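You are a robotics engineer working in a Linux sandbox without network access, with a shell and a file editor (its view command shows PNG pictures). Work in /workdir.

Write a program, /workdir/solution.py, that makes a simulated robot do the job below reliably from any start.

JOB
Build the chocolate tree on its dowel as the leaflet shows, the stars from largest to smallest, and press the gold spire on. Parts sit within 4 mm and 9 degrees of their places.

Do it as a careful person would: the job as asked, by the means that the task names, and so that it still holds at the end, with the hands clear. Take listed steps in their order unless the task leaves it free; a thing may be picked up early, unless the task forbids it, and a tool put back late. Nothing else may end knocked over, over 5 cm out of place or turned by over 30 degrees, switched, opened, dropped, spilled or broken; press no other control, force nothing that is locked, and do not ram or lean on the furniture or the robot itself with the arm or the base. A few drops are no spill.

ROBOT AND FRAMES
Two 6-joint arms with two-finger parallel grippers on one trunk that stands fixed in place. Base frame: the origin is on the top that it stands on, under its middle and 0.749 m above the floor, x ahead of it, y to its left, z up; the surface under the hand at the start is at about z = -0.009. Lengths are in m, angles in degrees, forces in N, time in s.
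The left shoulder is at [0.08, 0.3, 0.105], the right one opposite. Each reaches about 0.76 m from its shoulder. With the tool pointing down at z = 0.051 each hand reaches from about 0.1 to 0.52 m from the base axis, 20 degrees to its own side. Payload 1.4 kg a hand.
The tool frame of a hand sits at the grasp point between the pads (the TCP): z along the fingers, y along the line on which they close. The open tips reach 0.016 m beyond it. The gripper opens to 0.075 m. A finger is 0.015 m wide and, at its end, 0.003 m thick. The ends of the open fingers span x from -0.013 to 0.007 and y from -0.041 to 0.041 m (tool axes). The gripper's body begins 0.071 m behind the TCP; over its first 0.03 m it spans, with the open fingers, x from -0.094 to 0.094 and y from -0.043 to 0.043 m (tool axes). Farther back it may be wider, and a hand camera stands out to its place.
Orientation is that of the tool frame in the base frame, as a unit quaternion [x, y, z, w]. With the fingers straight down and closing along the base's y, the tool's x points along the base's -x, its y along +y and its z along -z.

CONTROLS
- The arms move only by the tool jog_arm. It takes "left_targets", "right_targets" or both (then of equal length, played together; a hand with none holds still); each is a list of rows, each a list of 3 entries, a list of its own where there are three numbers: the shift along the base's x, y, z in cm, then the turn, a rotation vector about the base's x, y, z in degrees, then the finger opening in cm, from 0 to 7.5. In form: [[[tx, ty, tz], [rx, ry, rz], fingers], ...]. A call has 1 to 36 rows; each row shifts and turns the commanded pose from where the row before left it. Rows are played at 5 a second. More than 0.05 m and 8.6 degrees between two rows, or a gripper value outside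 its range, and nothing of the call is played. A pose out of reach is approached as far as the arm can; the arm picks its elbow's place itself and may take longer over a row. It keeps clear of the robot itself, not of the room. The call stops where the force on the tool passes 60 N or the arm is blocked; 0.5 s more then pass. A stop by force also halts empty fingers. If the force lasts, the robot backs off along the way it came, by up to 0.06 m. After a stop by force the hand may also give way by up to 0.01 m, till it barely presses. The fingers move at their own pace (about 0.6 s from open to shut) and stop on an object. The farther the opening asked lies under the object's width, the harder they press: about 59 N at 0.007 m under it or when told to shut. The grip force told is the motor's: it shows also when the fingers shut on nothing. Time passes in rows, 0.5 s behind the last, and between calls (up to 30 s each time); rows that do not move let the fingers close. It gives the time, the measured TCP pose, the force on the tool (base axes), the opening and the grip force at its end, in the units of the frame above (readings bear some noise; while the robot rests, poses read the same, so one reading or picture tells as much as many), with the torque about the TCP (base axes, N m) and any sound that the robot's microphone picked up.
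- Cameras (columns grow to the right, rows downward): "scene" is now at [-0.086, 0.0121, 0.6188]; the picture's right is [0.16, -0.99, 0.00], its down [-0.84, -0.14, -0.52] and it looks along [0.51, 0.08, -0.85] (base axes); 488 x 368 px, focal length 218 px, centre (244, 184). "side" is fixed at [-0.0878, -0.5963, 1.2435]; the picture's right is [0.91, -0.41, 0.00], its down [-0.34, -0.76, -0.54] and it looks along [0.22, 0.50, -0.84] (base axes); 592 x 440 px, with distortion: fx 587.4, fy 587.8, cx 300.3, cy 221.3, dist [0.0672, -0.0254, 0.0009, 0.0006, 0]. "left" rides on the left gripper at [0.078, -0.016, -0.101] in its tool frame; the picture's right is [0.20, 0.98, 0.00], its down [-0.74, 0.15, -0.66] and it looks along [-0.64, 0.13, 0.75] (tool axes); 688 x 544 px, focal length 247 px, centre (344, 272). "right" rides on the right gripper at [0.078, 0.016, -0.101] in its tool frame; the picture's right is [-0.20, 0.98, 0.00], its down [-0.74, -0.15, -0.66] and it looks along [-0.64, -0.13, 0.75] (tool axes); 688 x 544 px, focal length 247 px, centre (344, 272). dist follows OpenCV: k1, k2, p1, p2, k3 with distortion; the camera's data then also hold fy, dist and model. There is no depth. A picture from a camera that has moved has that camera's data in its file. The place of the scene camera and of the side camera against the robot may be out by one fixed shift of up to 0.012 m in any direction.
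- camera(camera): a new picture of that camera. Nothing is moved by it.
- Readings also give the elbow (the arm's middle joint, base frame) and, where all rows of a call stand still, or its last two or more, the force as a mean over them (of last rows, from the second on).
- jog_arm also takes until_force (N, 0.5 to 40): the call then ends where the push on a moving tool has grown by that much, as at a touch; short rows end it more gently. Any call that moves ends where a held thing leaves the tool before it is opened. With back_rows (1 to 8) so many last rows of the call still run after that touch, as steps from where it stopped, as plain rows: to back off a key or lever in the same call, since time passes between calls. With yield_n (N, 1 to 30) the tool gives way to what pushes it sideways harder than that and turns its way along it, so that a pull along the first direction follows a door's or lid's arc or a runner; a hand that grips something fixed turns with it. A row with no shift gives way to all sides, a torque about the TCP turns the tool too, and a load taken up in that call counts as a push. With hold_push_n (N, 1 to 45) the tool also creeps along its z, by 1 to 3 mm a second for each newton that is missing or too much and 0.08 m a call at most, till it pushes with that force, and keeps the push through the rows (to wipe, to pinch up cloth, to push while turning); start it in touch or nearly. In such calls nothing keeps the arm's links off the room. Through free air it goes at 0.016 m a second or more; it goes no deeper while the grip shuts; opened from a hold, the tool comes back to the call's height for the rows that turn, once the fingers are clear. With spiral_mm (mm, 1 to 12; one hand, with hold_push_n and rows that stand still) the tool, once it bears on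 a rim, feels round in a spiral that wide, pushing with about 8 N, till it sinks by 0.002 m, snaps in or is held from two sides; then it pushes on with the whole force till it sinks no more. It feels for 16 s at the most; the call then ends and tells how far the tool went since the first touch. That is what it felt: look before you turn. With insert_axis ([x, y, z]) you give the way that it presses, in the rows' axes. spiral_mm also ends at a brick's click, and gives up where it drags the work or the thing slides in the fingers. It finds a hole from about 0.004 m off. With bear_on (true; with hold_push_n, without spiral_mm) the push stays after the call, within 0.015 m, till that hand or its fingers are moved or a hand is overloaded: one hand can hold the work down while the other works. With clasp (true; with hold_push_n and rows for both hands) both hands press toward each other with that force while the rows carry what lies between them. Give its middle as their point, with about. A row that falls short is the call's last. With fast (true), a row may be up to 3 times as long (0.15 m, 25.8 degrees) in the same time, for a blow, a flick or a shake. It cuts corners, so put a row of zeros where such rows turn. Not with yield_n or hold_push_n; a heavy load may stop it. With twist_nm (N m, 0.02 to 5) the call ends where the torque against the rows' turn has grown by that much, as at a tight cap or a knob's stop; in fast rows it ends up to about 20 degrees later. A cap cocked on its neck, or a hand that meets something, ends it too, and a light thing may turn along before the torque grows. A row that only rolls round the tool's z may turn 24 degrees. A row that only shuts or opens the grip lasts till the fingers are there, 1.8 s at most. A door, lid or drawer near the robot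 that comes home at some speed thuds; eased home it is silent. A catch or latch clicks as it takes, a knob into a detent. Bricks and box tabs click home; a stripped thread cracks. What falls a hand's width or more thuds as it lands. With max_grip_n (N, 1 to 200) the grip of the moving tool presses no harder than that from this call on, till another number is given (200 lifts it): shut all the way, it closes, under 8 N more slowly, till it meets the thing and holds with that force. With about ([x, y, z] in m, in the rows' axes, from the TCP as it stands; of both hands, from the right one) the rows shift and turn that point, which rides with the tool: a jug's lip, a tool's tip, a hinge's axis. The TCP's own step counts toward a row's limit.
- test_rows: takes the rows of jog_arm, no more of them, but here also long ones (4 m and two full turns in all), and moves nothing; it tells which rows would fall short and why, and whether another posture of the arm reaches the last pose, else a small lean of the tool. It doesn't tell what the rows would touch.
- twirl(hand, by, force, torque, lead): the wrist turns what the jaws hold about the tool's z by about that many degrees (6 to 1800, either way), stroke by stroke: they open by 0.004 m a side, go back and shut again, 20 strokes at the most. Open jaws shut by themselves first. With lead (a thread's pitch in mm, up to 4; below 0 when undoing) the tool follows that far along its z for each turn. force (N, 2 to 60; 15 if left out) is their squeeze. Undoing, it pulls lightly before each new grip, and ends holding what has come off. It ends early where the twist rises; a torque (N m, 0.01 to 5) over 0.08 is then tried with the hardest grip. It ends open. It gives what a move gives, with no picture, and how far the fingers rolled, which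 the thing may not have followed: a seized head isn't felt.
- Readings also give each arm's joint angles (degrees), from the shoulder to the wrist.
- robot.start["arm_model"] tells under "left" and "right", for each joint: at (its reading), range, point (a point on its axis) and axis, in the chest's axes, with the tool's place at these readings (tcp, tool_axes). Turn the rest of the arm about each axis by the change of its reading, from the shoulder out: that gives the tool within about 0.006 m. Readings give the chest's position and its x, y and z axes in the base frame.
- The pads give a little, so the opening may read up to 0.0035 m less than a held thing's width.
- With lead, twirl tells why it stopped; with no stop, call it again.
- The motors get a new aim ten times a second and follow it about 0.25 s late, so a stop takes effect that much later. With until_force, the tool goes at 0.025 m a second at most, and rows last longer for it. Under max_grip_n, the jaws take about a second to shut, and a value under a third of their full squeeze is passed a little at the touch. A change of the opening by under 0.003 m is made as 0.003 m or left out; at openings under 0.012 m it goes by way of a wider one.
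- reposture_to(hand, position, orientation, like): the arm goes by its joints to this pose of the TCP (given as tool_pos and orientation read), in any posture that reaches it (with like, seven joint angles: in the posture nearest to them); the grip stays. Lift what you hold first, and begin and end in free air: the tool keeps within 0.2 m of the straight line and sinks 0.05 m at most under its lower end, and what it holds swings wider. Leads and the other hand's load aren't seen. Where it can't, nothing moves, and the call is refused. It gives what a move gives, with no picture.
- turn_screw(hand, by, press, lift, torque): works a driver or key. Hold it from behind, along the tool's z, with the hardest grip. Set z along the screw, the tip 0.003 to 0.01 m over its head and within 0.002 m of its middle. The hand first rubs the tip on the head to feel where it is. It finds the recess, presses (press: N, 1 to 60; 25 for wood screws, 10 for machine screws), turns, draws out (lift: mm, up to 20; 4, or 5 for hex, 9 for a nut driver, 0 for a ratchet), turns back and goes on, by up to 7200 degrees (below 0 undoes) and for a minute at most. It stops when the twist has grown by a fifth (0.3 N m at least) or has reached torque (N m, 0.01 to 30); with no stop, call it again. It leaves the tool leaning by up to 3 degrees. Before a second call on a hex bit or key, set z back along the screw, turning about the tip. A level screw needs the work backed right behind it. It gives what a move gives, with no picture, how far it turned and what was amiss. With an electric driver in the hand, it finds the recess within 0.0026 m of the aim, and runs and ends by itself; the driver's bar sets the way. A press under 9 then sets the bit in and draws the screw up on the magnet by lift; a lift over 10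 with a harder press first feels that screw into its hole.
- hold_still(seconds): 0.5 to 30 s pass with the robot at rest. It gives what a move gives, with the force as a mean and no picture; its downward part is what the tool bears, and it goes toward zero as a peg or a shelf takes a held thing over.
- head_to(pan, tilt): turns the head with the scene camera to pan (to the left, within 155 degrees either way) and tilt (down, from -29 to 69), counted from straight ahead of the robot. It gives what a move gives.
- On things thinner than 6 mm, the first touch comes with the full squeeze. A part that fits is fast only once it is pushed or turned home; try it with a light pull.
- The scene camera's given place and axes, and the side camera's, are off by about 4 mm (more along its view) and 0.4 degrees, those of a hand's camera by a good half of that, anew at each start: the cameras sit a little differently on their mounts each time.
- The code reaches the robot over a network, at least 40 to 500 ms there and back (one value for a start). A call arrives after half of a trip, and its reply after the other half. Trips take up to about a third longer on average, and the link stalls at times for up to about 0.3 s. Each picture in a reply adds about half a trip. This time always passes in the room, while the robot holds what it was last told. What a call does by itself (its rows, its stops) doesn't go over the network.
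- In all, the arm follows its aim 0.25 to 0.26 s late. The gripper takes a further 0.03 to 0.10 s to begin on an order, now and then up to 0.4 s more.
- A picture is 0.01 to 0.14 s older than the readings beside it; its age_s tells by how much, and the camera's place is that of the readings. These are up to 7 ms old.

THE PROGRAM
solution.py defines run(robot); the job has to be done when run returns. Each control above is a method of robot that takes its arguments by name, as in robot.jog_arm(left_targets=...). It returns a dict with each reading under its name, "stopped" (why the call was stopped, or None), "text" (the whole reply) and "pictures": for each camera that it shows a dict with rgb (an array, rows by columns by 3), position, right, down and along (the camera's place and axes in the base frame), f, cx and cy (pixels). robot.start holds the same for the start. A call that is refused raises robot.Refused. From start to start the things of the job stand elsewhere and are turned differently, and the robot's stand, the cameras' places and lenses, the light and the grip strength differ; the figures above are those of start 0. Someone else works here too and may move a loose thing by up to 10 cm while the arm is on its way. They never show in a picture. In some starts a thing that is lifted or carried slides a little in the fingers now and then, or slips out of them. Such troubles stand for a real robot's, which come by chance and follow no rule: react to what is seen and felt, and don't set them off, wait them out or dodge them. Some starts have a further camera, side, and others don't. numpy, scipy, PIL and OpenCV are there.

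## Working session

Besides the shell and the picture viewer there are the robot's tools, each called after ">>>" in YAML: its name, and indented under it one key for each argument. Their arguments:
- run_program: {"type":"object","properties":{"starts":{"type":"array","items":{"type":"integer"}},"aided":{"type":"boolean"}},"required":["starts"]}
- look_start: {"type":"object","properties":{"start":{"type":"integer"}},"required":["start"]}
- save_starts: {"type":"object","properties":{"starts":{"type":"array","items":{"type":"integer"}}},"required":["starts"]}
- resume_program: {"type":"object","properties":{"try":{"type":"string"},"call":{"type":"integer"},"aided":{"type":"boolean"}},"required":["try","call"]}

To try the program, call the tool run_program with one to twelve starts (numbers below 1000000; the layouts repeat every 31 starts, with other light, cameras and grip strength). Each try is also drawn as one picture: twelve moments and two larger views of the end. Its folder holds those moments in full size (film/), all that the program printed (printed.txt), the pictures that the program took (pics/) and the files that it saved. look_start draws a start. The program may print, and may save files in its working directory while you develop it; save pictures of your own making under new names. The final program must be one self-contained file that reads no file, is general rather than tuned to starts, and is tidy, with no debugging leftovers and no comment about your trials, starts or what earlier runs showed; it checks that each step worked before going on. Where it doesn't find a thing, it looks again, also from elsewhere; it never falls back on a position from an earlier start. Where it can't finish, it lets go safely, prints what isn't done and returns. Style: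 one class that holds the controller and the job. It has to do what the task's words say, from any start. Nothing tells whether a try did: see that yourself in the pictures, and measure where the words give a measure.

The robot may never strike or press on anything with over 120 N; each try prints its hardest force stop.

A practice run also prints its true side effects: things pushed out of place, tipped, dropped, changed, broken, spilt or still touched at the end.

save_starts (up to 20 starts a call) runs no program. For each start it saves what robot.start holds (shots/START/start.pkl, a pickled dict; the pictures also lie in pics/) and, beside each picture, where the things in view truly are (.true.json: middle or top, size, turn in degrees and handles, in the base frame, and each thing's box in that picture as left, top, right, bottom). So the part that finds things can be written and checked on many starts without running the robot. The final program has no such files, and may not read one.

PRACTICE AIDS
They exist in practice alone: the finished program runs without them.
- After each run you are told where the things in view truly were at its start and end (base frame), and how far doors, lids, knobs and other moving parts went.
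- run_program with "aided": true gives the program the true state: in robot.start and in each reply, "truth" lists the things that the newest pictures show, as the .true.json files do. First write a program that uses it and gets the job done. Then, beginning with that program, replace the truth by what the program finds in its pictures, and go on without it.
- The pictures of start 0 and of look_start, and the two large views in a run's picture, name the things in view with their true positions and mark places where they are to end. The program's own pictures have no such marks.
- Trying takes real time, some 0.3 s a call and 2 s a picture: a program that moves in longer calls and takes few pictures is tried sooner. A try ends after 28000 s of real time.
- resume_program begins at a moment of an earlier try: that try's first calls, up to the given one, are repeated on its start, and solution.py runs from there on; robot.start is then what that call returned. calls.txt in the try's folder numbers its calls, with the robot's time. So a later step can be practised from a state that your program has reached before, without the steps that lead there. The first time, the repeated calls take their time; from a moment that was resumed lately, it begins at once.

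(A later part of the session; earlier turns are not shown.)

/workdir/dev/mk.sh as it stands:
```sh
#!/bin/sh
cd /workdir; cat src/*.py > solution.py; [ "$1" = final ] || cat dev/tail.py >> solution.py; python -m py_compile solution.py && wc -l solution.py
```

View /workdir/runs/079_start301/film.png

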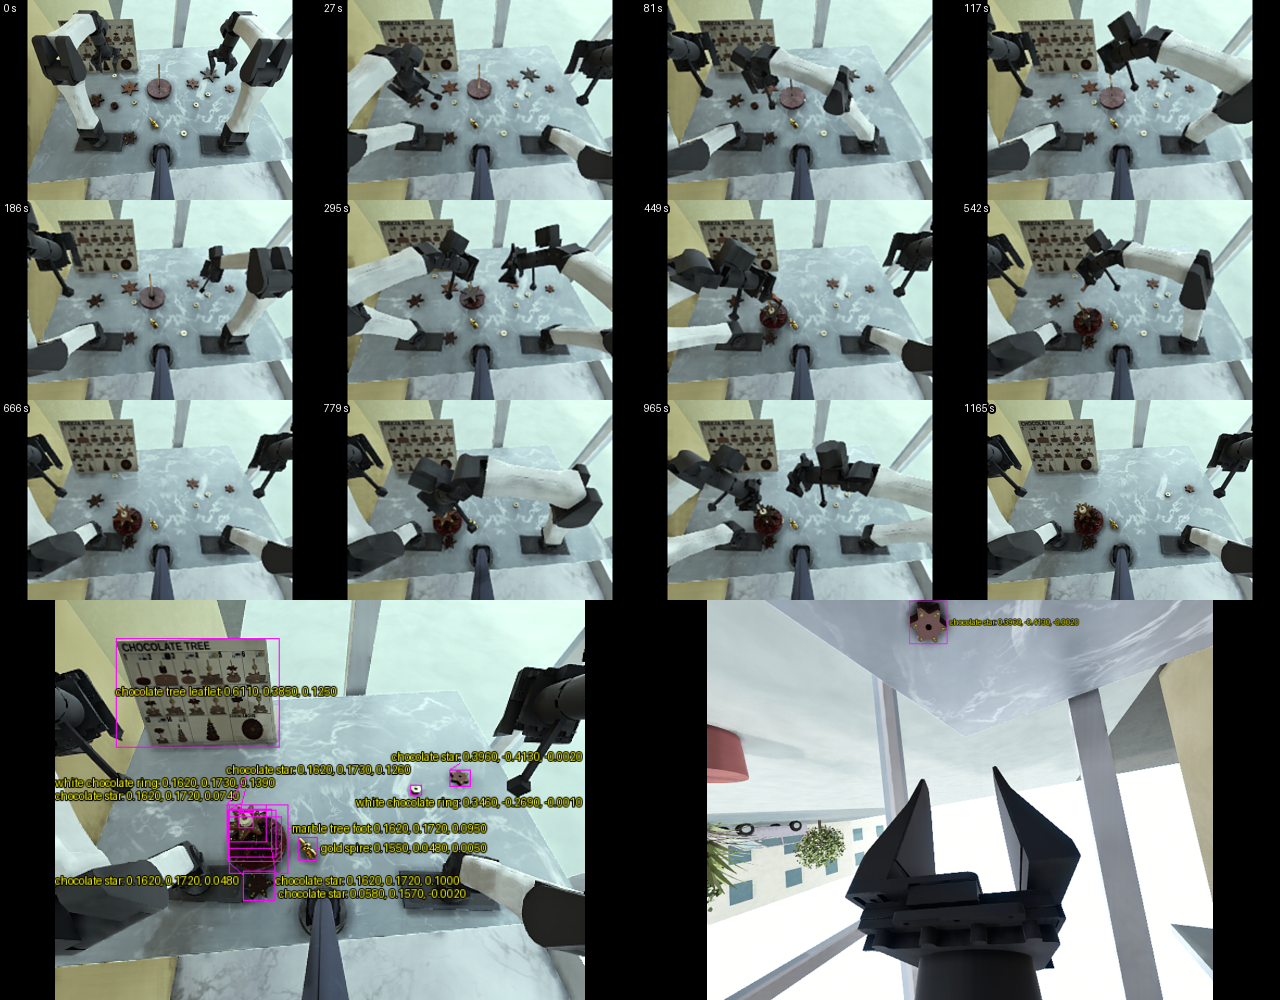

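```bash
cd /workdir && cp solution.py dev/final_079.py && ls runs/079_start301 && ls runs/079_start301/pics | wc -l && ls runs/079_start301/pics | grep scene | grep png | tr '\n' ' '; head -c 600 runs/079_start301/calls.txt; cat dev/tail.py; cat dev/brief.py
```

```text
calls.txt
film
film.png
pics
printed.txt
solution.py
320
000_scene.png 001_scene.png 002_scene.png 010_scene.png 014_scene.png 019_scene.png 038_scene.png 042_scene.png 059_scene.png 382_scene.png 393_scene.png 409_scene.png 444_scene.png 1 0.1 s camera
2 2.1 s camera
3 2.6 s test_rows
4 5.4 s jog_arm
5 5.5 s test_rows
6 8.3 s jog_arm
7 8.5 s test_rows
8 11.7 s jog_arm
9 11.8 s camera
10 11.9 s camera
11 12.3 s test_rows
12 15.3 s jog_arm
13 15.4 s camera
14 15.6 s camera
15 17.5 s test_rows
16 20.7 s jog_arm
17 20.8 s camera
18 21.0 s camera
19 23.3 s test_rows
20 26.9 s jog_arm
21 26.9 s camera
22 27.8 s test_rows
23 34.6 s jog_arm
24 34.7 s camera
25 37.4 s test_rows
26 40.8 s jog_arm
27 40.9 s camera
28 42.6 s test_rows
29 48.5 s jog_arm
30 48.7 s test_rows
31 52.3 s jog_arm
32 52.4 s camera
33 52.6 s camera
34 53.1 s test_

# ======================================================== development only
import pickle as _pk, traceback as _tb, time as _time
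np.set_printoptions(precision=1, suppress=True, linewidth=200)


class Spy:
    def __init__(s, r):
        s.r, s.start, s.Refused, s.log, s.truth = r, r.start, getattr(r, 'Refused', Exception), [], r.start.get('truth')
        s.n = 0

    def __getattr__(s, name):
        def call(**k):
            s.n += 1
            try:
                r = getattr(s.r, name)(**k)
            except s.Refused as e:
                s.log.append((name, k, {'refused': str(e)})); raise
            s.log.append((name, k, {**r, 'pictures': {c: {a: b for a, b in p.items() if a != 'rgb'} for c, p in r.get('pictures', {}).items()}}))
            if name == 'camera': s.truth = r.get('truth')
            t = r['text']
            if r.get('stopped') or 'heard' in t: say('   !', s.n, r.get('stopped'), [l for l in t.split('\n') if 'heard' in l])
            return r
        return call


_LOG = []
def say(*a): _LOG.append(' '.join(map(str, a)))


def _tname(t):
    n = t['name']
    return 'star %d' % (1 + int(np.argmin([abs(s[0] * 2e-3 - t['size'][0]) for s in STARS.values()]))) if 'star' in n else n.split()[-1]


import io as _io, zlib as _zl
_SNAP = {}
class _P(_pk.Pickler):
    def persistent_id(s, o): return next((n for n, v in SHAPES.items() if v is o), None) if type(o) is Record else None


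class Dev(ChocolateTree):
    def view_of(s, picture, arm):
        b = _io.BytesIO(); _P(b).dump({k: v for k, v in vars(s).items() if k not in ('robot', 'reply', 'spots', 'prospect', 'stand', 'plates') and not callable(v)}); _SNAP[s.robot.n] = b.getvalue()
        return super().view_of(picture, arm)

    def tr(s, th):
        c = middle(th.name, s.pose(th)); C = [t for t in s.robot.truth or [] if _tname(t) == th.name]
        return min(C, key=lambda t: norm(c - t['centre'])) if C else None

    def look(s, arm):
        v = super().look(arm); who = sys._getframe(1).f_code.co_name
        k = 1
        while who in ('confirm_tree', '<listcomp>'): k += 1; who = sys._getframe(k).f_code.co_name
        o = ['  look', s.robot.n, arm.name[0], who, 'fits', len(v.fits), 'known', len(s.known())]
        for th in [a.load for a in s.arms.values() if a.load] + [s.foot] * (who in ('thread', 'leave_on_dowel', 'press') or any(a.load for a in s.arms.values())) + s.stack[-1:] * (who in ('leave_on_dowel', 'press')) + [t for t in [s.target] if t and t.holder is s.table]:
            f = v.fits.get(id(th)); o += ['|', th.name, 'q%.2f n%d' % (f.quality, len(f.outline.uv)) if f else 'MISS']
            t = s.tr(th)
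            if t: o += [(middle(th.name, s.pose(th)) - t['centre']) * 1e3, 'tilt%d' % t['tilt']] + (['yaw%.0f' % wrap(yaw_of(s.pose(th)) / DEG - t['yaw'], 60)] if th.name in STARS else [])
        for a in s.arms.values():
            if a.load and who in ('set_on', 'draw_on', 'entered'):
                o += ['| off', s.offset(a.load) * 1e3]; t, f = s.tr(a.load), s.tr(s.foot)
                if t and f: o += ['true', (np.subtract(t['centre'], f['centre']) - UP * (a.load.shape.height / 2 + .103)) * 1e3]
        say(*o); return v
    target = None

    def plan(s, part):
        s.target = part; w = super().plan(part)
        if w is None: return say('PRINT nudge', s.robot.n, part.name)
        say('PLAN', s.robot.n, 't%.0f' % s.reply['clock'], part.name, w.arm.name, 'h%.0f a%.0f cost %.1f' % (w.heading / DEG, w.tilt / DEG, w.cost), 'relay' * len(w.spots), s.pose(part)[:2, 3] * 100); return w

    def grasp(s, arm, part):
        r = super().grasp(arm, part); say('  grasp', s.robot.n, r, '%.1f' % (arm.gap * 1e3), s.reply[arm.name + '_gripper_force']); return r

    def tighten(s, arm, part):
        super().tighten(arm, part); say("  tight", s.robot.n, "%.1f" % (arm.gap * 1e3), s.reply[arm.name + "_gripper_force"], s.firmness)

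    def glance(s, th):
        p = s.held_pose(th)[:2, 3]; r = super().glance(th); say('  glance', s.robot.n, th.name, r, (s.held_pose(th)[:2, 3] - p) * 1e3); return r

    def forget(s, th): say('  FORGET', s.robot.n, th.name); super().forget(th)

    def drive(s, arm, aims, **k):
        try: super().drive(arm, aims, **k)
        finally:
            if sys._getframe(1).f_code.co_name == 'press': say('  press', s.robot.n, s.reply[arm.name + '_contact_force'], s.tool(arm)[:3, 3] * 1e3, (arm.aim - arm.q) / DEG, '%.1f' % (arm.gap * 1e3))


import sys, builtins
def print(*a): say('PRINT', *a); builtins.print(*a)


def run(robot):
    spy = Spy(robot); t0 = _time.process_time()
    try:
        J = Dev(spy); J.run()
    except Exception:
        say(_tb.format_exc()); builtins.print(_tb.format_exc()[-700:])
    finally:
        builtins.print('stack', len(J.stack), 'snapped', J.snapped, 'calls', spy.n, 'pics', sum(l[0] == 'camera' for l in spy.log), 'clock', J.reply['clock'], 'cpu %.0f' % (_time.process_time() - t0))
        _pk.dump((spy.start, spy.log), open('log.pkl', 'wb')); _pk.dump(_SNAP, open('snap.pkl', 'wb')); open('dev.txt', 'w').write('\n'.join(_LOG) + '\n')
import sys,glob,re
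for d in sorted(sum([glob.glob('/workdir/runs/%s*'%a) for a in sys.argv[1:]],[])):
    print('==',d[14:]);L=open(d+'/dev.txt').read().split('\n');cur=None;n=0;out=[]
    for l in L:
        if l.startswith('PLAN'):
            w=l.split();out.append(' '.join(w[1:2]+w[3:]).replace('star ','s').replace('cost ','c').replace('left','L').replace('right','R').split('[')[0].strip())
        elif ' set_on ' in l: out[-1]+='.' if not re.search(r'known \d+ \| [a-z]+( \d)? MISS',l) else l.split()[2]
        elif l.startswith(('PRINT','   !')) or 'FORGET' in l: out.append('\n  <'+l.strip()[:110]+'>')
        elif 'leave_on' in l and re.search(r'\| (star \d|ring|trunk|spire) MISS',l): out[-1]+='?'
    print(' | '.join(out))
```

```bash
cd /workdir && ls runs/079_start301/pics | grep png | tr '\n' ' '; echo; grep -n camera runs/079_start301/calls.txt | awk -F: '{print $2}' | awk '{printf "%s@%s ", $1, $2}' | cut -c1-1500
```

```text
000_left.png 000_right.png 000_scene.png 000_side.png 001_scene.png 002_scene.png 010_scene.png 011_left.png 014_scene.png 015_left.png 019_scene.png 020_left.png 024_left.png 028_left.png 032_left.png 038_scene.png 039_right.png 042_scene.png 043_right.png 046_right.png 050_right.png 054_right.png 058_right.png 059_scene.png 071_right.png 075_right.png 086_right.png 090_right.png 093_right.png 1002_right.png 1003_right.png 1008_right.png 1015_right.png 101_right.png 1024_right.png 1028_right.png 102_left.png 1041_right.png 1044_right.png 1045_right.png 1050_right.png 1053_right.png 1060_right.png 106_right.png 107_left.png 121_right.png 133_right.png 136_right.png 164_right.png 167_right.png 171_right.png 178_right.png 179_left.png 187_right.png 188_left.png 195_right.png 196_left.png 210_right.png 222_left.png 226_left.png 240_left.png 243_left.png 246_left.png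 253_left.png 254_right.png 259_left.png 260_right.png 263_left.png 264_right.png 267_left.png 268_right.png 281_left.png 293_left.png 299_left.png 318_left.png 326_left.png 335_left.png 339_left.png 361_left.png 365_left.png 373_left.png 377_left.png 381_left.png 382_scene.png 387_left.png 392_left.png 393_scene.png 397_left.png 402_left.png 408_left.png 409_scene.png 420_left.png 433_left.png 443_right.png 444_scene.png 446_right.png 470_right.png 475_right.png 483_right.png 502_right.png 511_right.png 513_right.png 530_right.png 533_right.png 534_right.png 541_right.png 546_right.png 548_right.png 565_right.png 616_left.png 618_left.png 640_left.png 644_left.png 651_left.png 660_right.png 663_right.png 689_right.png 692_right.png 693_right.png 700_right.png 707_right.png 714_right.png 721_right.png 729_right.png 736_right.png 743_right.png 750_right.png 757_right.png 764_right.png 770_right.png 782_right.png 791_right.png 794_right.png 820_right.png 823_right.png 824_right.png 831_right.png 833_right.png 844_right.png 854_left.png 857_left.png 873_left.png 876_left.png 879_left.png 883_left.png 884_right.png 891_left.png 892_right.png 902_left.png 914_right.png 921_right.png 948_right.png 951_right.png 952_right.png 959_right.png 964_right.png 976_right.png 985_right.png 988_right.png 999_right.png 
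1@0.1 2@2.1 9@11.8 10@11.9 13@15.4 14@15.6 17@20.8 18@21.0 21@26.9 24@34.7 27@40.9 32@52.4 33@52.6 36@56.2 37@56.4 40@59.9 43@64.4 46@72.4 49@80.6 50@80.9 60@99.7 63@102.2 73@111.9 76@117.5 79@123.0 86@129.0 87@129.4 90@132.4 91@132.8 103@148.3 114@163.0 117@166.1 142@188.7 145@195.2 148@200.2 155@206.4 156@206.9 163@212.4 164@212.8 171@218.9 172@219.5 184@235.9 195@251.3 199@254.8 212@266.5 215@271.9 218@277.3 224@282.5 225@282.9 230@286.9 231@287.2 234@289.7 235@290.0 238@292.9 239@293.3 251@308.7 262@322.9 268@328.0 286@344.7 293@352.5 302@360.6 306@364.1 327@383.4 330@391.9 338@403.0 342@406.5 346@409.8 347@410.3 352@421.8 357@425.8 358@426.3 362@438.3 367@444.4 372@450.5 373@451.1 383@483.0 396@500.1 405@511.3 406@511.6 408@513.9 432@535.6 436@546.8 444@558.0 462@578.6 471@596.0 473@598.0 489@612.2 492@618.5 493@618.9 500@625.0 505@628.9 507@631.1 523@649.9 573@674.2 575@676.2 597@696.0 600@702.6 607@710.3 616@722.5 619@725.1 644@747.2 647@753.8 648@754.2 655@759.9 662@766.0 669@771.5 676@777.4 683@782.6 690@788.7 697@794.0 704@800.1 711@805.5 718@811.6 723@822.5 735@837.1 744@848.5 747@851.3 772@873.6 775@878.9 776@879.2 783@885.1 785@887.2 796@901.3 805@915.1 808@917.7 824@931.1 827@938.1 830@943.2 834@946.8 835@947.2 842@953.3 843@953.7 852@965.1 864@987.1 871@993.0 897@1016.6 900@1023.4 901@1023.8 908@1029.7 913@1034.2 925@1047.9 934@1060.5 937@1063.3 947@1072.0 950@1079.1 951@1079.5 956@1088.3 963@1095.9 972@1107.1 976@1110.5 989@1122.0 992@1128.1 993@1128.4 997@113
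```

```bash
cd /workdir && python - <<'E'
import cv2,numpy as np
d='runs/079_start301/pics/'
n=['059_scene','382_scene','393_scene','409_scene','444_scene']
ims=[cv2.resize(cv2.imread(d+k+'.png'),(430,324)) for k in n]
n2=['339_left','361_left','365_left','373_left','377_left','381_left','387_left']
ims+=[cv2.resize(cv2.imread(d+k+'.png'),(430,324)) for k in n2]
for im,k in zip(ims,n+n2): cv2.putText(im,k,(5,18),0,0.6,(0,255,255),2)
cv2.imwrite('v/a.png',np.vstack([np.hstack(ims[i:i+4]) for i in (0,4,8)]))
E
```

```text
(no output)
```

View /workdir/v/a.png

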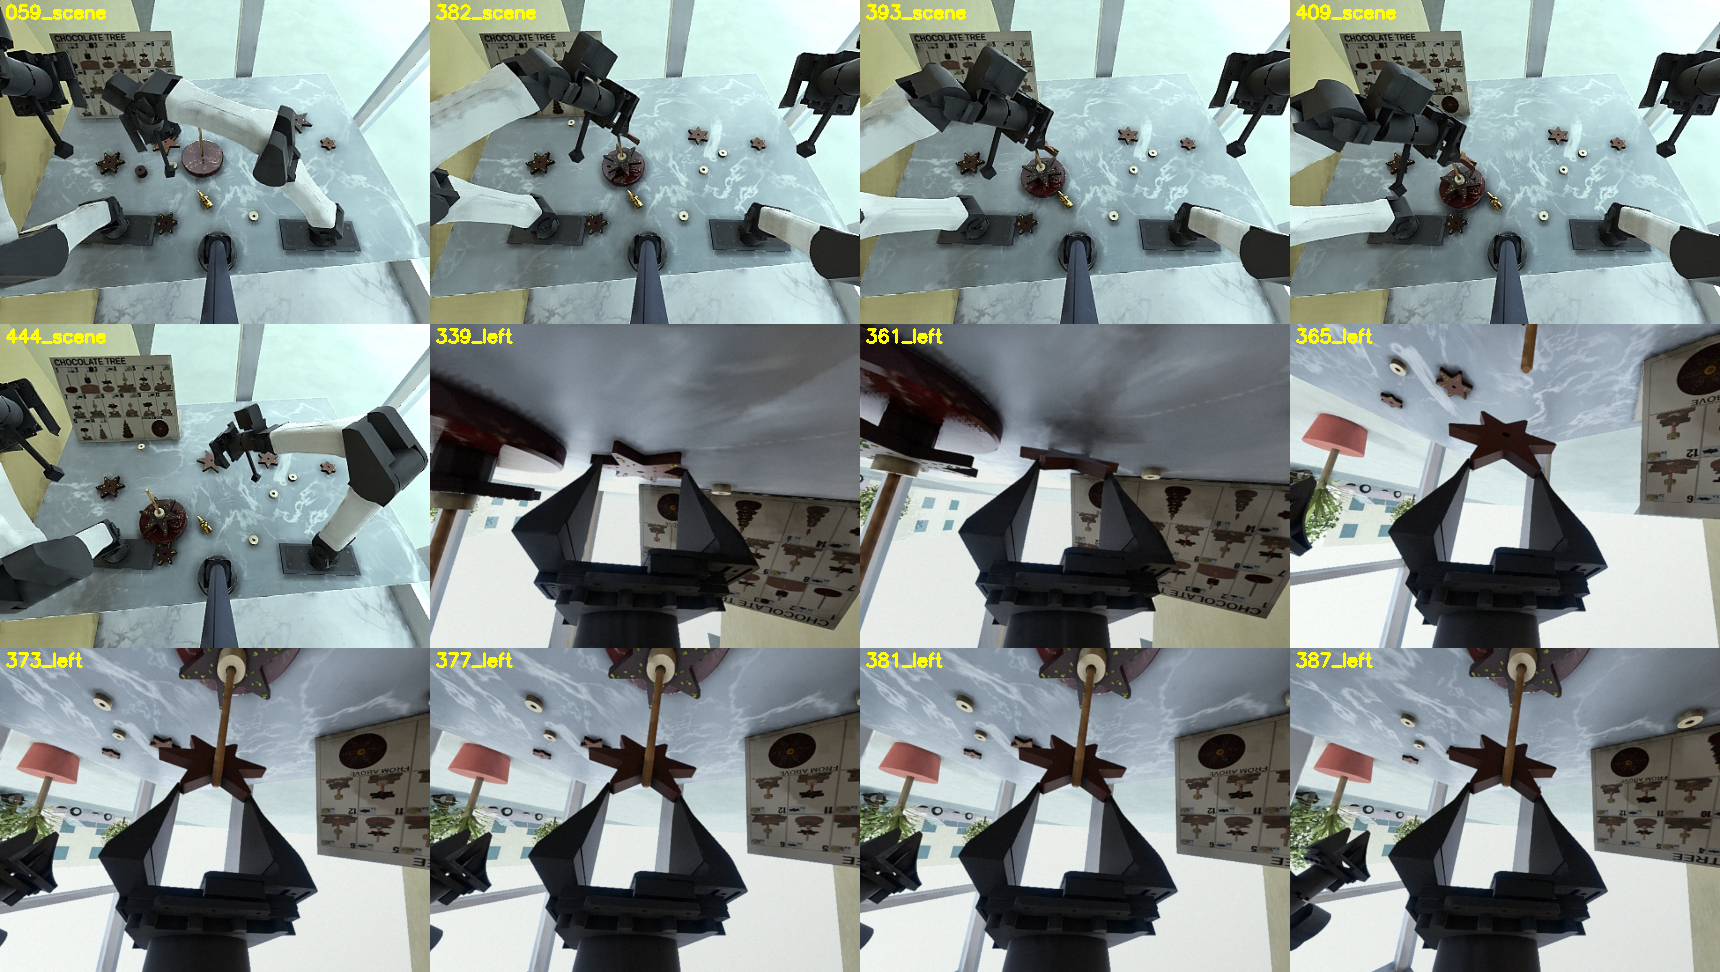

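```bash
cd /workdir && sh dev/mk.sh && sed -n 560,690p src/a_head.py && cat src/d_plan.py
```

```text
2240 solution.py
    return heading_of(pose[:3, 2 if on_side(pose) else 0])


def at_rest(name, pose):
    """The pose on the table that a part sinks to from a pose close to it."""
    return lying(name, middle(name, pose) * [1, 1, 0], yaw_of(pose), on_side(pose))


def postures(name, fallen):
    """How a part may lie over the origin; after a fall, a star may be propped up and others on their side."""
    if name not in STARS:
        sideways = [lying(name, 0 * UP, yaw, True) for yaw in np.arange(0, 360, 15) * DEG]
        return sideways if name == "spire" else [np.eye(4)] + sideways * fallen
    props = [np.eye(4)] + fallen * [frame(0.88 * SHAPES[name].radius * np.sin(tilt) * UP, turn(tilt * bearing(way)))
                                    for tilt in np.array([8, 14]) * DEG for way in np.arange(0, 360, 30) * DEG]
    return [prop @ frame(axes=turn(yaw * UP)) for prop in props for yaw in np.arange(0, 60, 12) * DEG]


def grip_width(name):
    """A star is held by two neighbouring tips, so that the hand stays clear of the dowel."""
    if name in STARS:
        return (STARS[name][0] + 4) * MM
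    return 23.8 * MM if name == "spire" else 2 * SHAPES[name].radius


def open_width(name):
    return min(grip_width(name) + 12 * MM, MAX_GAP)


def grip_headings(name, pose):
    if name in STARS:
        return yaw_of(pose) + np.arange(30, 360, 60) * DEG
    if on_side(pose):
        skews = np.linspace(-45, 45, 9) if name == "spire" else [-12, 0, 12]
        return yaw_of(pose) + np.add.outer([0, 180], skews).ravel() * DEG
    return np.arange(0, 360, 15) * DEG


def grip_pose(name, pose, floor, heading, tilt):
    """The tool pose that takes a thing with the fingertips just above the floor it lies on."""
    centre, lead = pose[:3, 3], PADS[2] * np.sin(tilt) - PADS[0] * np.cos(tilt)
    if name in STARS:
        reach = (0.866 * STARS[name][0] - 0.7) * MM
        heading = heading + wrap(yaw_of(pose) + 30 * DEG - heading, 60 * DEG)
        slope = bearing(heading) @ pose[:3, 2]
        centre, lead, floor = middle(name, pose), lead + reach * np.sqrt(1 - slope ** 2), floor + reach * slope
    elif on_side(pose):
        skew = wrap(yaw_of(pose) - heading, np.pi)
        heading = heading + skew * (abs(skew) < 8 * DEG)
        if name == "spire":
            centre = centre + 10 * MM * pose[:3, 2]
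        else:
            centre, floor = middle(name, pose), floor + SHAPES[name].radius - 9 * MM
    height = floor + (7 * abs(np.sin(tilt)) + 16 * np.cos(tilt) + (0.3 if name in STARS else 1.5)) * MM
    place = centre * [1, 1, 0] - np.expand_dims(lead, -1) * bearing(heading) + np.multiply.outer(height, UP)
    return frame(place, attitude(heading, tilt))


def ahead_of(tool):
    """The level direction in which a tool's fingers lean."""
    return np.cross(tool[..., :3, 1], UP)


def upright_tilt(held):
    """The tilt of the tool at which a held part stands upright."""
    return np.arctan2(-held[0, 2], -held[2, 2])


def upright_pose(held, place, heading, yaw=None):
    """The tool pose that stands a held part upright on a place, a star at a yaw if one is given."""
    axes = attitude(heading, upright_tilt(held))
    axes = turn(np.cross(axes @ held[:3, 2], UP)) @ axes
    if yaw is not None:
        axes = turn(np.multiply.outer(wrap(yaw - heading_of(axes @ held[:3, 0]), 60 * DEG), UP)) @ axes
    return frame(place - axes @ held[:3, 3], axes)


def swing(angle):
    """A turn about the line between the pads."""
    return frame(PADS, turn(vec(0, angle, 0))) @ frame(-PADS)


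def resting_pose(name, held, spot, heading):
    """The tool pose that lays a held part on a spot of the table, with the hand camera clear of that."""
    tilt = upright_tilt(held)
    if name != "spire" and -50 * DEG < tilt < 68 * DEG:
        return upright_pose(held, spot, heading) @ swing(max(tilt - 50 * DEG, 0))
    x, _, z = held[:3, 2]
    axes = attitude(heading, np.arctan(-z / x) - np.sign(x) * 2 * DEG)
    return frame(spot + SHAPES[name].radius * UP - axes @ middle(name, held), axes)


def arc_start(tool, reach):
    """From a tool pose to where its levelling arc begins: the star hangs a little beyond the support."""
    return (reach + 13 * MM) * UP + (reach + 47 * MM) * ahead_of(tool)


def levelling_arc(tool, reach):
    """Tool poses down to a given one that lay a hanging star level on a support some way ahead of the pads."""
    lever = 7 * MM * UP - reach * ahead_of(tool)
    shifts = turn(np.outer(np.arange(90, -1, -15) * DEG, tool[:3, 1])) @ lever - lever
    return moved(tool, np.vstack([arc_start(tool, reach), shifts]))


def entry_height(name):
    """The height at which a part has the dowel's tip safely in its hole."""
    return DOWEL_TOP - (4 if name == "spire" else 7) * MM


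def headroom(held):
    """How much dowel may stand above a held part's underside before it meets the gripper's body."""
    (x, _, z), (sine, _, cosine) = held[:3, 3], -held[:3, 2]
    way = (z + 66 * MM) / max(cosine, 0.01)
    passes = (x - way * sine + 94 * MM) * cosine < -6 * MM
    return DOWEL_TOP if passes or cosine < 0.1 else way - 4 * MM * abs(sine) / cosine


def pressing_pose(place, heading):
    """The tool pose that has the flat of a finger level on a place."""
    axes = attitude(heading, 90 * DEG)
    return frame(place - axes @ FLAT, axes)


def eased(count):
    return (1 - np.cos(np.arange(1, count + 1) * np.pi / count)) / 2


def looseness(shift, yaw, lift=0.2 * MM, tilt=0.2 * DEG):
    return np.array([shift, shift, lift, tilt, tilt, yaw])

    # ------------------------------------------------------------ planning

    def dowel(self, height):
        return self.pose(self.foot)[:3, 3] + height * UP

    def seat(self):
        """The height above the table at which the next part comes to rest."""
        return FOOT_TOP + sum(part.shape.height for part in self.stack)

    def limp(self, part):
        """Whether a part is a star that droops in the firmest grip it stands, and so is carried hanging."""
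        return part.name in STARS and part.droops > (0 if self.firmness < FIRM else 2)

    def grip_at(self, part, pose, lift, heading, tilt):
        """The tool pose over or at a grip; a star that is to hang is taken deeper, or it would swing out."""
        floor = pose[2, 3] if part.name in STARS else self.level()
        tool = grip_pose(part.name, pose, floor + lift, heading, tilt)
        return moved(tool, (4 * ahead_of(tool) - 1.5 * UP) * MM * self.limp(part))

    def due_yaw(self, name):
        """The yaw at which the topmost star has its tips over the notches of the one below."""
        yaws = np.array([yaw_of(self.pose(t)) for t in self.stack if t.name in STARS and t.name != name])
        if name not in STARS or not len(yaws):
            return None
        yaws = yaws + 30 * DEG * np.arange(len(yaws), 0, -1)
        return yaws[-1] + wrap(yaws - yaws[-1], 60 * DEG).mean() / 2

    def burden(self, arm, tools, opening, but, offsets, least=2 * MM):
        """How awkward a batch of tool poses is, shifted by each offset; infinite where one can't be had."""
        q = np.array([self.solve(arm, moved(tools, offset)) for offset in offsets])
        spare = joint_room(q).min(0)
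        cost = np.where(spare > 3 * DEG, np.maximum(0, 1 - spare / (18 * DEG)) ** 2 * 3, np.inf)
        cost += 0.3 * (q[0, :, 4] - np.pi / 2) ** 2 + 0.1 * q[0, :, 5] ** 2
        cost += sum(2 * np.exp(-(joint_distance(q, snag).min(0) / 0.07) ** 2) for snag in arm.snags)
        fine = np.isfinite(cost)
        if fine.any():
            room = self.clearance(arm, q[[0, -1]][:, fine].reshape(-1, 6), opening, None, but, False, 15 * MM)
            room = room.reshape(2, -1).min(0)
            cost[fine] += np.where(room > least, 3 * (1 - room / (15 * MM)) ** 2, np.inf)
        return cost

    def grips(self, part, pose, hover=HOVER):
        """Every way to take a part that lies at a pose, with its cost."""
        tilts = np.arange(-35, 51, 5) * DEG
        headings, tilts = (a.ravel() for a in np.meshgrid(grip_headings(part.name, pose), tilts))
        tools = self.grip_at(part, pose, 0, headings, tilts)
        helds = inverse(tools) @ pose
        skews = abs(helds[:, 1, 2])
        # Right beside an arm's base, the fingers may have to be spread round its corner.
        openings = {open_width(part.name)} | ({MAX_GAP} if base_distance(pose[:3, 3]) < 0.15 else set())
        ways = []
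        for arm, opening in product(self.arms.values(), openings):
            costs = self.burden(arm, tools, opening, [part], [0 * UP, hover * UP]) + 12 * skews
            costs += (np.minimum(tilts + 15 * DEG, 0) / (20 * DEG)) ** 2 + (opening > min(openings))
            ways += [Record(arm=arm, heading=headings[k], tilt=tilts[k], tool=tools[k], held=helds[k], skew=skews[k],
                            opening=min(opening + 20 * MM * skews[k], MAX_GAP), hover=hover, cost=costs[k], spots=[])
                     for k in np.flatnonzero(np.isfinite(costs))]
        return ways

    def viable(self, way):
        """Whether the robot lets its hand come down to a grip, with a little room to spare."""
        arm, place = way.arm, way.tool[:3, 3]
        if arm.opening != way.opening:
            self.fingers(arm, way.opening)
        spare = 4 * MM * bearing(heading_of(arm_base(np.sign(place[1])) - place))
        return self.admitted(arm, moved(way.tool, np.outer([0.6, 0, 1], way.hover * UP) + spare))

    def lowest(self, part, held):
        """How far down the dowel a part that is held so can be brought."""
        return entry_height("spire") if part.name == "spire" else max(self.seat(), DOWEL_TOP - headroom(held))

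    def threading(self, arm, part, held):
        """The cost of threading a part that an arm holds so, and the best headings at the tip and below."""
        tilt, lowest = upright_tilt(held), self.lowest(part, held)
        fall = lowest - self.seat()
        flattest = np.pi if part.name == "spire" else 62 * DEG
        if not -5 * DEG <= tilt <= flattest or fall > (3 * MM if part.name in STARS else 75 * MM):
            return np.inf, 0, 0
        headings, yaw = np.arange(-180, 180, 10) * DEG, self.due_yaw(part.name)
        if yaw is not None:
            headings += heading_of(ahead_of(upright_pose(held, UP, 0.0, yaw)))

        def costs(height, rise, hanging=False):
            tools = upright_pose(held, self.dowel(height), headings)
            offsets = [0 * UP, rise * UP] + [arc_start(tools, 0.866 * part.shape.radius)] * hanging
            return self.burden(arm, tools, grip_width(part.name), [part, self.foot] + self.stack, offsets, 8 * MM)

        top, way = costs(DOWEL_TOP - 7 * MM, APPROACH + 7 * MM, self.limp(part)), DOWEL_TOP - lowest
        middle_way, bottom = costs(lowest + way / 3, way / 3), costs(lowest, way / 3)
        ends = np.arange(0, 36, 1 if yaw is None else 6)[:, None]
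        twists = np.array([0, -2, 2, -4, 4, -6, 6])[:1 if way < 20 * MM else None]
        total = (top[(ends + twists) % 36] + middle_way[(ends + twists // 2) % 36] / 2 + bottom[ends]) / 2.5
        total += abs(twists) * 0.3
        end, twist = np.unravel_index(total.argmin(), total.shape)
        comfort = (tilt - (85 if part.name == "spire" else 35) * DEG) / (25 * DEG)
        heading = headings[ends[end, 0]]
        return total.min() + (fall / 0.04) ** 2 + comfort ** 2, heading + twists[twist] * 10 * DEG, heading

    def direct(self, part, pose, known):
        """The ways to take a part from a pose and thread it, cheapest first; known keeps threadings worked out."""
        ways = [way for way in self.grips(part, pose) if way.skew < 0.15]
        for way in ways:
            key = way.arm.name, round(upright_tilt(way.held) / DEG)
            if key not in known:
                known[key] = self.threading(way.arm, part, way.held)[0]
            way.cost += known[key]
        return sorted((way for way in ways if way.cost < np.inf), key=lambda way: way.cost)

    def table_room(self, part, places, far):
        """How far places on the table are from all things but a part, up to far."""
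        room = np.full(places.shape[:-1], far)
        for thing in self.known():
            if thing is not part and thing.holder is self.table:
                local = apply(inverse(self.pose(thing)), places * [1, 1, 0] + (self.level() + 8 * MM) * UP)
                for piece in thing.shape.pieces:
                    room = np.minimum(room, (local @ piece.planes[:, :3].T + piece.planes[:, 3]).max(-1))
        return room

    def free_spots(self, part):
        """Places between the things where a part can lie in the open, the roomiest in the middle first."""
        spots = self.spots[(abs(self.spots - MIDFIELD)[:, :2] < [0.19, 0.42]).all(1)]
        room = self.table_room(part, spots, 0.06 + part.shape.radius) - max(part.shape.radius, part.shape.height / 2)
        order = np.argsort(0.12 * norm(spots - MIDFIELD) - room + self.rng.uniform(0, 0.03, len(spots)))
        return spots[order[room[order] > 15 * MM]]

    def relay(self, arm, part, held, spot, known):
        """The cost of putting a held part down on a spot to thread it from there, and the best heading."""
        headings = np.arange(-180, 180, 20) * DEG
        tools = resting_pose(part.name, held, spot + self.level() * UP, headings)
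        hanging = self.limp(part) or part is arm.load and self.hangs(part)
        offsets = [0 * UP, HOVER * UP] + [arc_start(tools, 1.7 * part.shape.radius)] * hanging
        costs = self.burden(arm, tools, open_width(part.name), [part], offsets, 6 * MM)
        order = np.argsort(costs)[:18 if has_yaw(part.name, tools[0] @ held) else 1:2]
        options = [(np.inf, 0)]
        for k in order[np.isfinite(costs[order])]:
            pose = moved(at_rest(part.name, tools[k] @ held), self.level() * UP)
            onward = [way.cost for way in self.direct(part, pose, known)]
            options.append((costs[k] / 2 + min(onward + [50]), headings[k]))
        return min(options)

    def plan(self, part):
        """A grip that gets a part onto the dowel, by way of a spot on the table if that helps; None if hemmed in."""
        known = {}
        best = next(filter(self.viable, self.direct(part, self.pose(part), known)), Record(cost=np.inf))
        if best.cost < DETOUR + 1.5:
            return best
        grips = self.grips(part, self.pose(part))
        if min([way.cost for way in grips], default=np.inf) > 6:
            grips += self.grips(part, self.pose(part), 0.6 * HOVER)
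        grips.sort(key=lambda way: way.cost + (way.tilt - 25 * DEG) ** 2)
        grips = list(islice(filter(self.viable, grips), 12))
        if not grips:
            return None
        for count, spot in enumerate(self.free_spots(part)[:60]):
            if count > 10 and best.cost < 20:
                break
            way = grips[min(int(self.rng.exponential(count / 3)), len(grips) - 1)]
            cost = DETOUR + way.cost + self.relay(way.arm, part, way.held, spot, known)[0]
            if cost < best.cost:
                best = Record(**{**vars(way), "cost": cost, "spots": [spot]})
        if best.cost == np.inf:
            raise RuntimeError(f"no way was found to bring the {part.name} to the dowel")
        return best

    def nudging(self, part):
        """An arm, a pose for its shut fingers and a stroke from there that pushes a part into the open."""
        centre = middle(part.name, self.pose(part))
        rim = apply(self.pose(part), part.shape.edges[::5, :3]) - centre
        axes = attitude(*(a.ravel() * DEG for a in np.meshgrid(np.arange(0, 360, 20), [0, 25, 48])))
        options = []
        for arm, way in product(self.arms.values(), bearing(np.arange(0, 360, 15) * DEG)):
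            room = self.table_room(part, centre + rim + np.outer([0, 0.01, 0.03, 0.06], way)[:, None], 0.04).min(1)
            if room.min() >= min(room[0], 3 * MM):
                behind = 18 * MM - (rim @ way).min()
                start = (centre - behind * way) * [1, 1, 0] + (self.level() + 7 * MM) * UP
                tools, stroke = frame(start - 15 * MM * axes[..., 2], axes), (behind + 30 * MM) * way
                costs = self.burden(arm, tools, 0, [], [0 * UP, HOVER * UP])
                costs += self.burden(arm, tools, 0, [part], [stroke / 2, stroke], 5 * MM)
                costs += 30 * norm(centre + 0.06 * way - MIDFIELD) - 100 * room[-1] + self.rng.uniform(0, 1)
                options.append((costs.min(), arm, tools[costs.argmin()], stroke))
        cost, *nudge = min(options, key=lambda option: option[0], default=[np.inf])
        if cost == np.inf:
            raise RuntimeError(f"the fingers can't get at the {part.name}")
        return nudge

    def pressing(self, tip):
        """The arm and heading for a push down on a place: the soft wrist should have a short lever."""
        headings = np.arange(0, 360, 3) * DEG
        tools = pressing_pose(tip, headings)
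        ways = []
        for arm in self.arms.values():
            costs = self.burden(arm, tools, 0, self.stack[-1:], [0 * UP, APPROACH * UP], 8 * MM)
            q = self.solve(arm, tools)
            lead = PRESS * press_lead(arm.side, q)
            costs += (norm(lead) / (10 * DEG)) ** 2 + np.maximum(0, DEG - joint_room(q + lead)) / DEG
            costs += np.maximum(0, abs(q[:, 4] - np.pi / 2) - 77 * DEG) / DEG + self.rng.uniform(0, 0.3, len(costs))
            ways.append((costs.min(), arm, headings[costs.argmin()]))
        cost, arm, heading = min(ways, key=lambda way: way[0])
        if cost == np.inf:
            raise RuntimeError("the top of the tree is out of reach")
        return arm, heading
```

>>> run_program:
  starts: [301]
  aided: true

```text
start 301: the program ran to its end; ended at 673 s after 614 calls; force stops 0; side effects: none; picture: runs/080_start301/film.png
truly, at the start (base frame, m): marble tree foot middle [0.382, 0.022, 0.095], turned -174.0 degrees; chocolate trunk middle [0.252, 0.269, 0.005], turned -28.0 degrees; chocolate star middle [0.512, -0.312, -0.002], turned -172.0 degrees; white chocolate ring middle [0.28, 0.162, -0.001], turned -9.0 degrees; chocolate star middle [0.385, 0.205, -0.002], turned 72.0 degrees; white chocolate ring middle [0.273, -0.19, -0.001], turned 112.0 degrees; chocolate star middle [0.288, 0.39, -0.002], turned 157.0 degrees; white chocolate ring middle [0.346, -0.269, -0.001], turned 16.0 degrees; chocolate star middle [0.431, -0.189, -0.002], turned 174.0 degrees; white chocolate ring middle [0.108, -0.109, -0.001], turned 145.0 degrees; chocolate star middle [0.079, 0.157, -0.002], turned -82.0 degrees; white chocolate ring middle [0.478, 0.318, -0.001], turned 86.0 degrees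; chocolate star middle [0.396, -0.413, -0.002], turned 55.0 degrees; gold spire middle [0.159, 0.047, 0.006], turned -143.0 degrees; chocolate tree leaflet middle [0.611, 0.385, 0.125], turned -86.0 degrees
truly, at the end (base frame, m): marble tree foot middle [0.242, 0.381, 0.095], turned -176.0 degrees; chocolate trunk middle [0.242, 0.381, 0.029], turned -65.0 degrees; chocolate star middle [0.242, 0.381, 0.048], turned -111.0 degrees; white chocolate ring middle [0.242, 0.381, 0.061], turned -46.0 degrees; chocolate star middle [0.313, 0.091, -0.002], turned 52.0 degrees; white chocolate ring middle [0.273, -0.19, -0.001], turned 112.0 degrees; chocolate star middle [0.285, 0.489, -0.002], turned 160.0 degrees; white chocolate ring middle [0.346, -0.269, -0.001], turned 16.0 degrees; chocolate star middle [0.431, -0.189, -0.002], turned 174.0 degrees; white chocolate ring middle [0.108, -0.109, -0.001], turned 145.0 degrees; chocolate star middle [0.079, 0.157, -0.002], turned -82.0 degrees; white chocolate ring middle [0.478, 0.318, -0.001], turned 86.0 degrees; chocolate star middle [0.396, -0.413, -0.002], turned 55.0 degrees; gold spire middle [0.159, 0.047, 0.006], turned -143.0 degrees
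Trouble: the star 2 drooped in the fingers.
Trouble: the star 2 didn't go onto the dowel.
Trouble: the tree isn't where it was.
Trouble: the star 2 didn't go onto the dowel.
Trouble: the tree isn't where it was.
Trouble: the tree isn't where it was.
Trouble: the star 2 didn't go onto the dowel.
Trouble: the tree isn't where it was.
Trouble: the tree isn't where it was.
Not done: these parts aren't on the tree: star 2, ring, star 3, ring, star 4, ring, star 5, ring, star 6, spire
stack 3 snapped False calls 614 pics 99 clock 673.0 cpu 69
```

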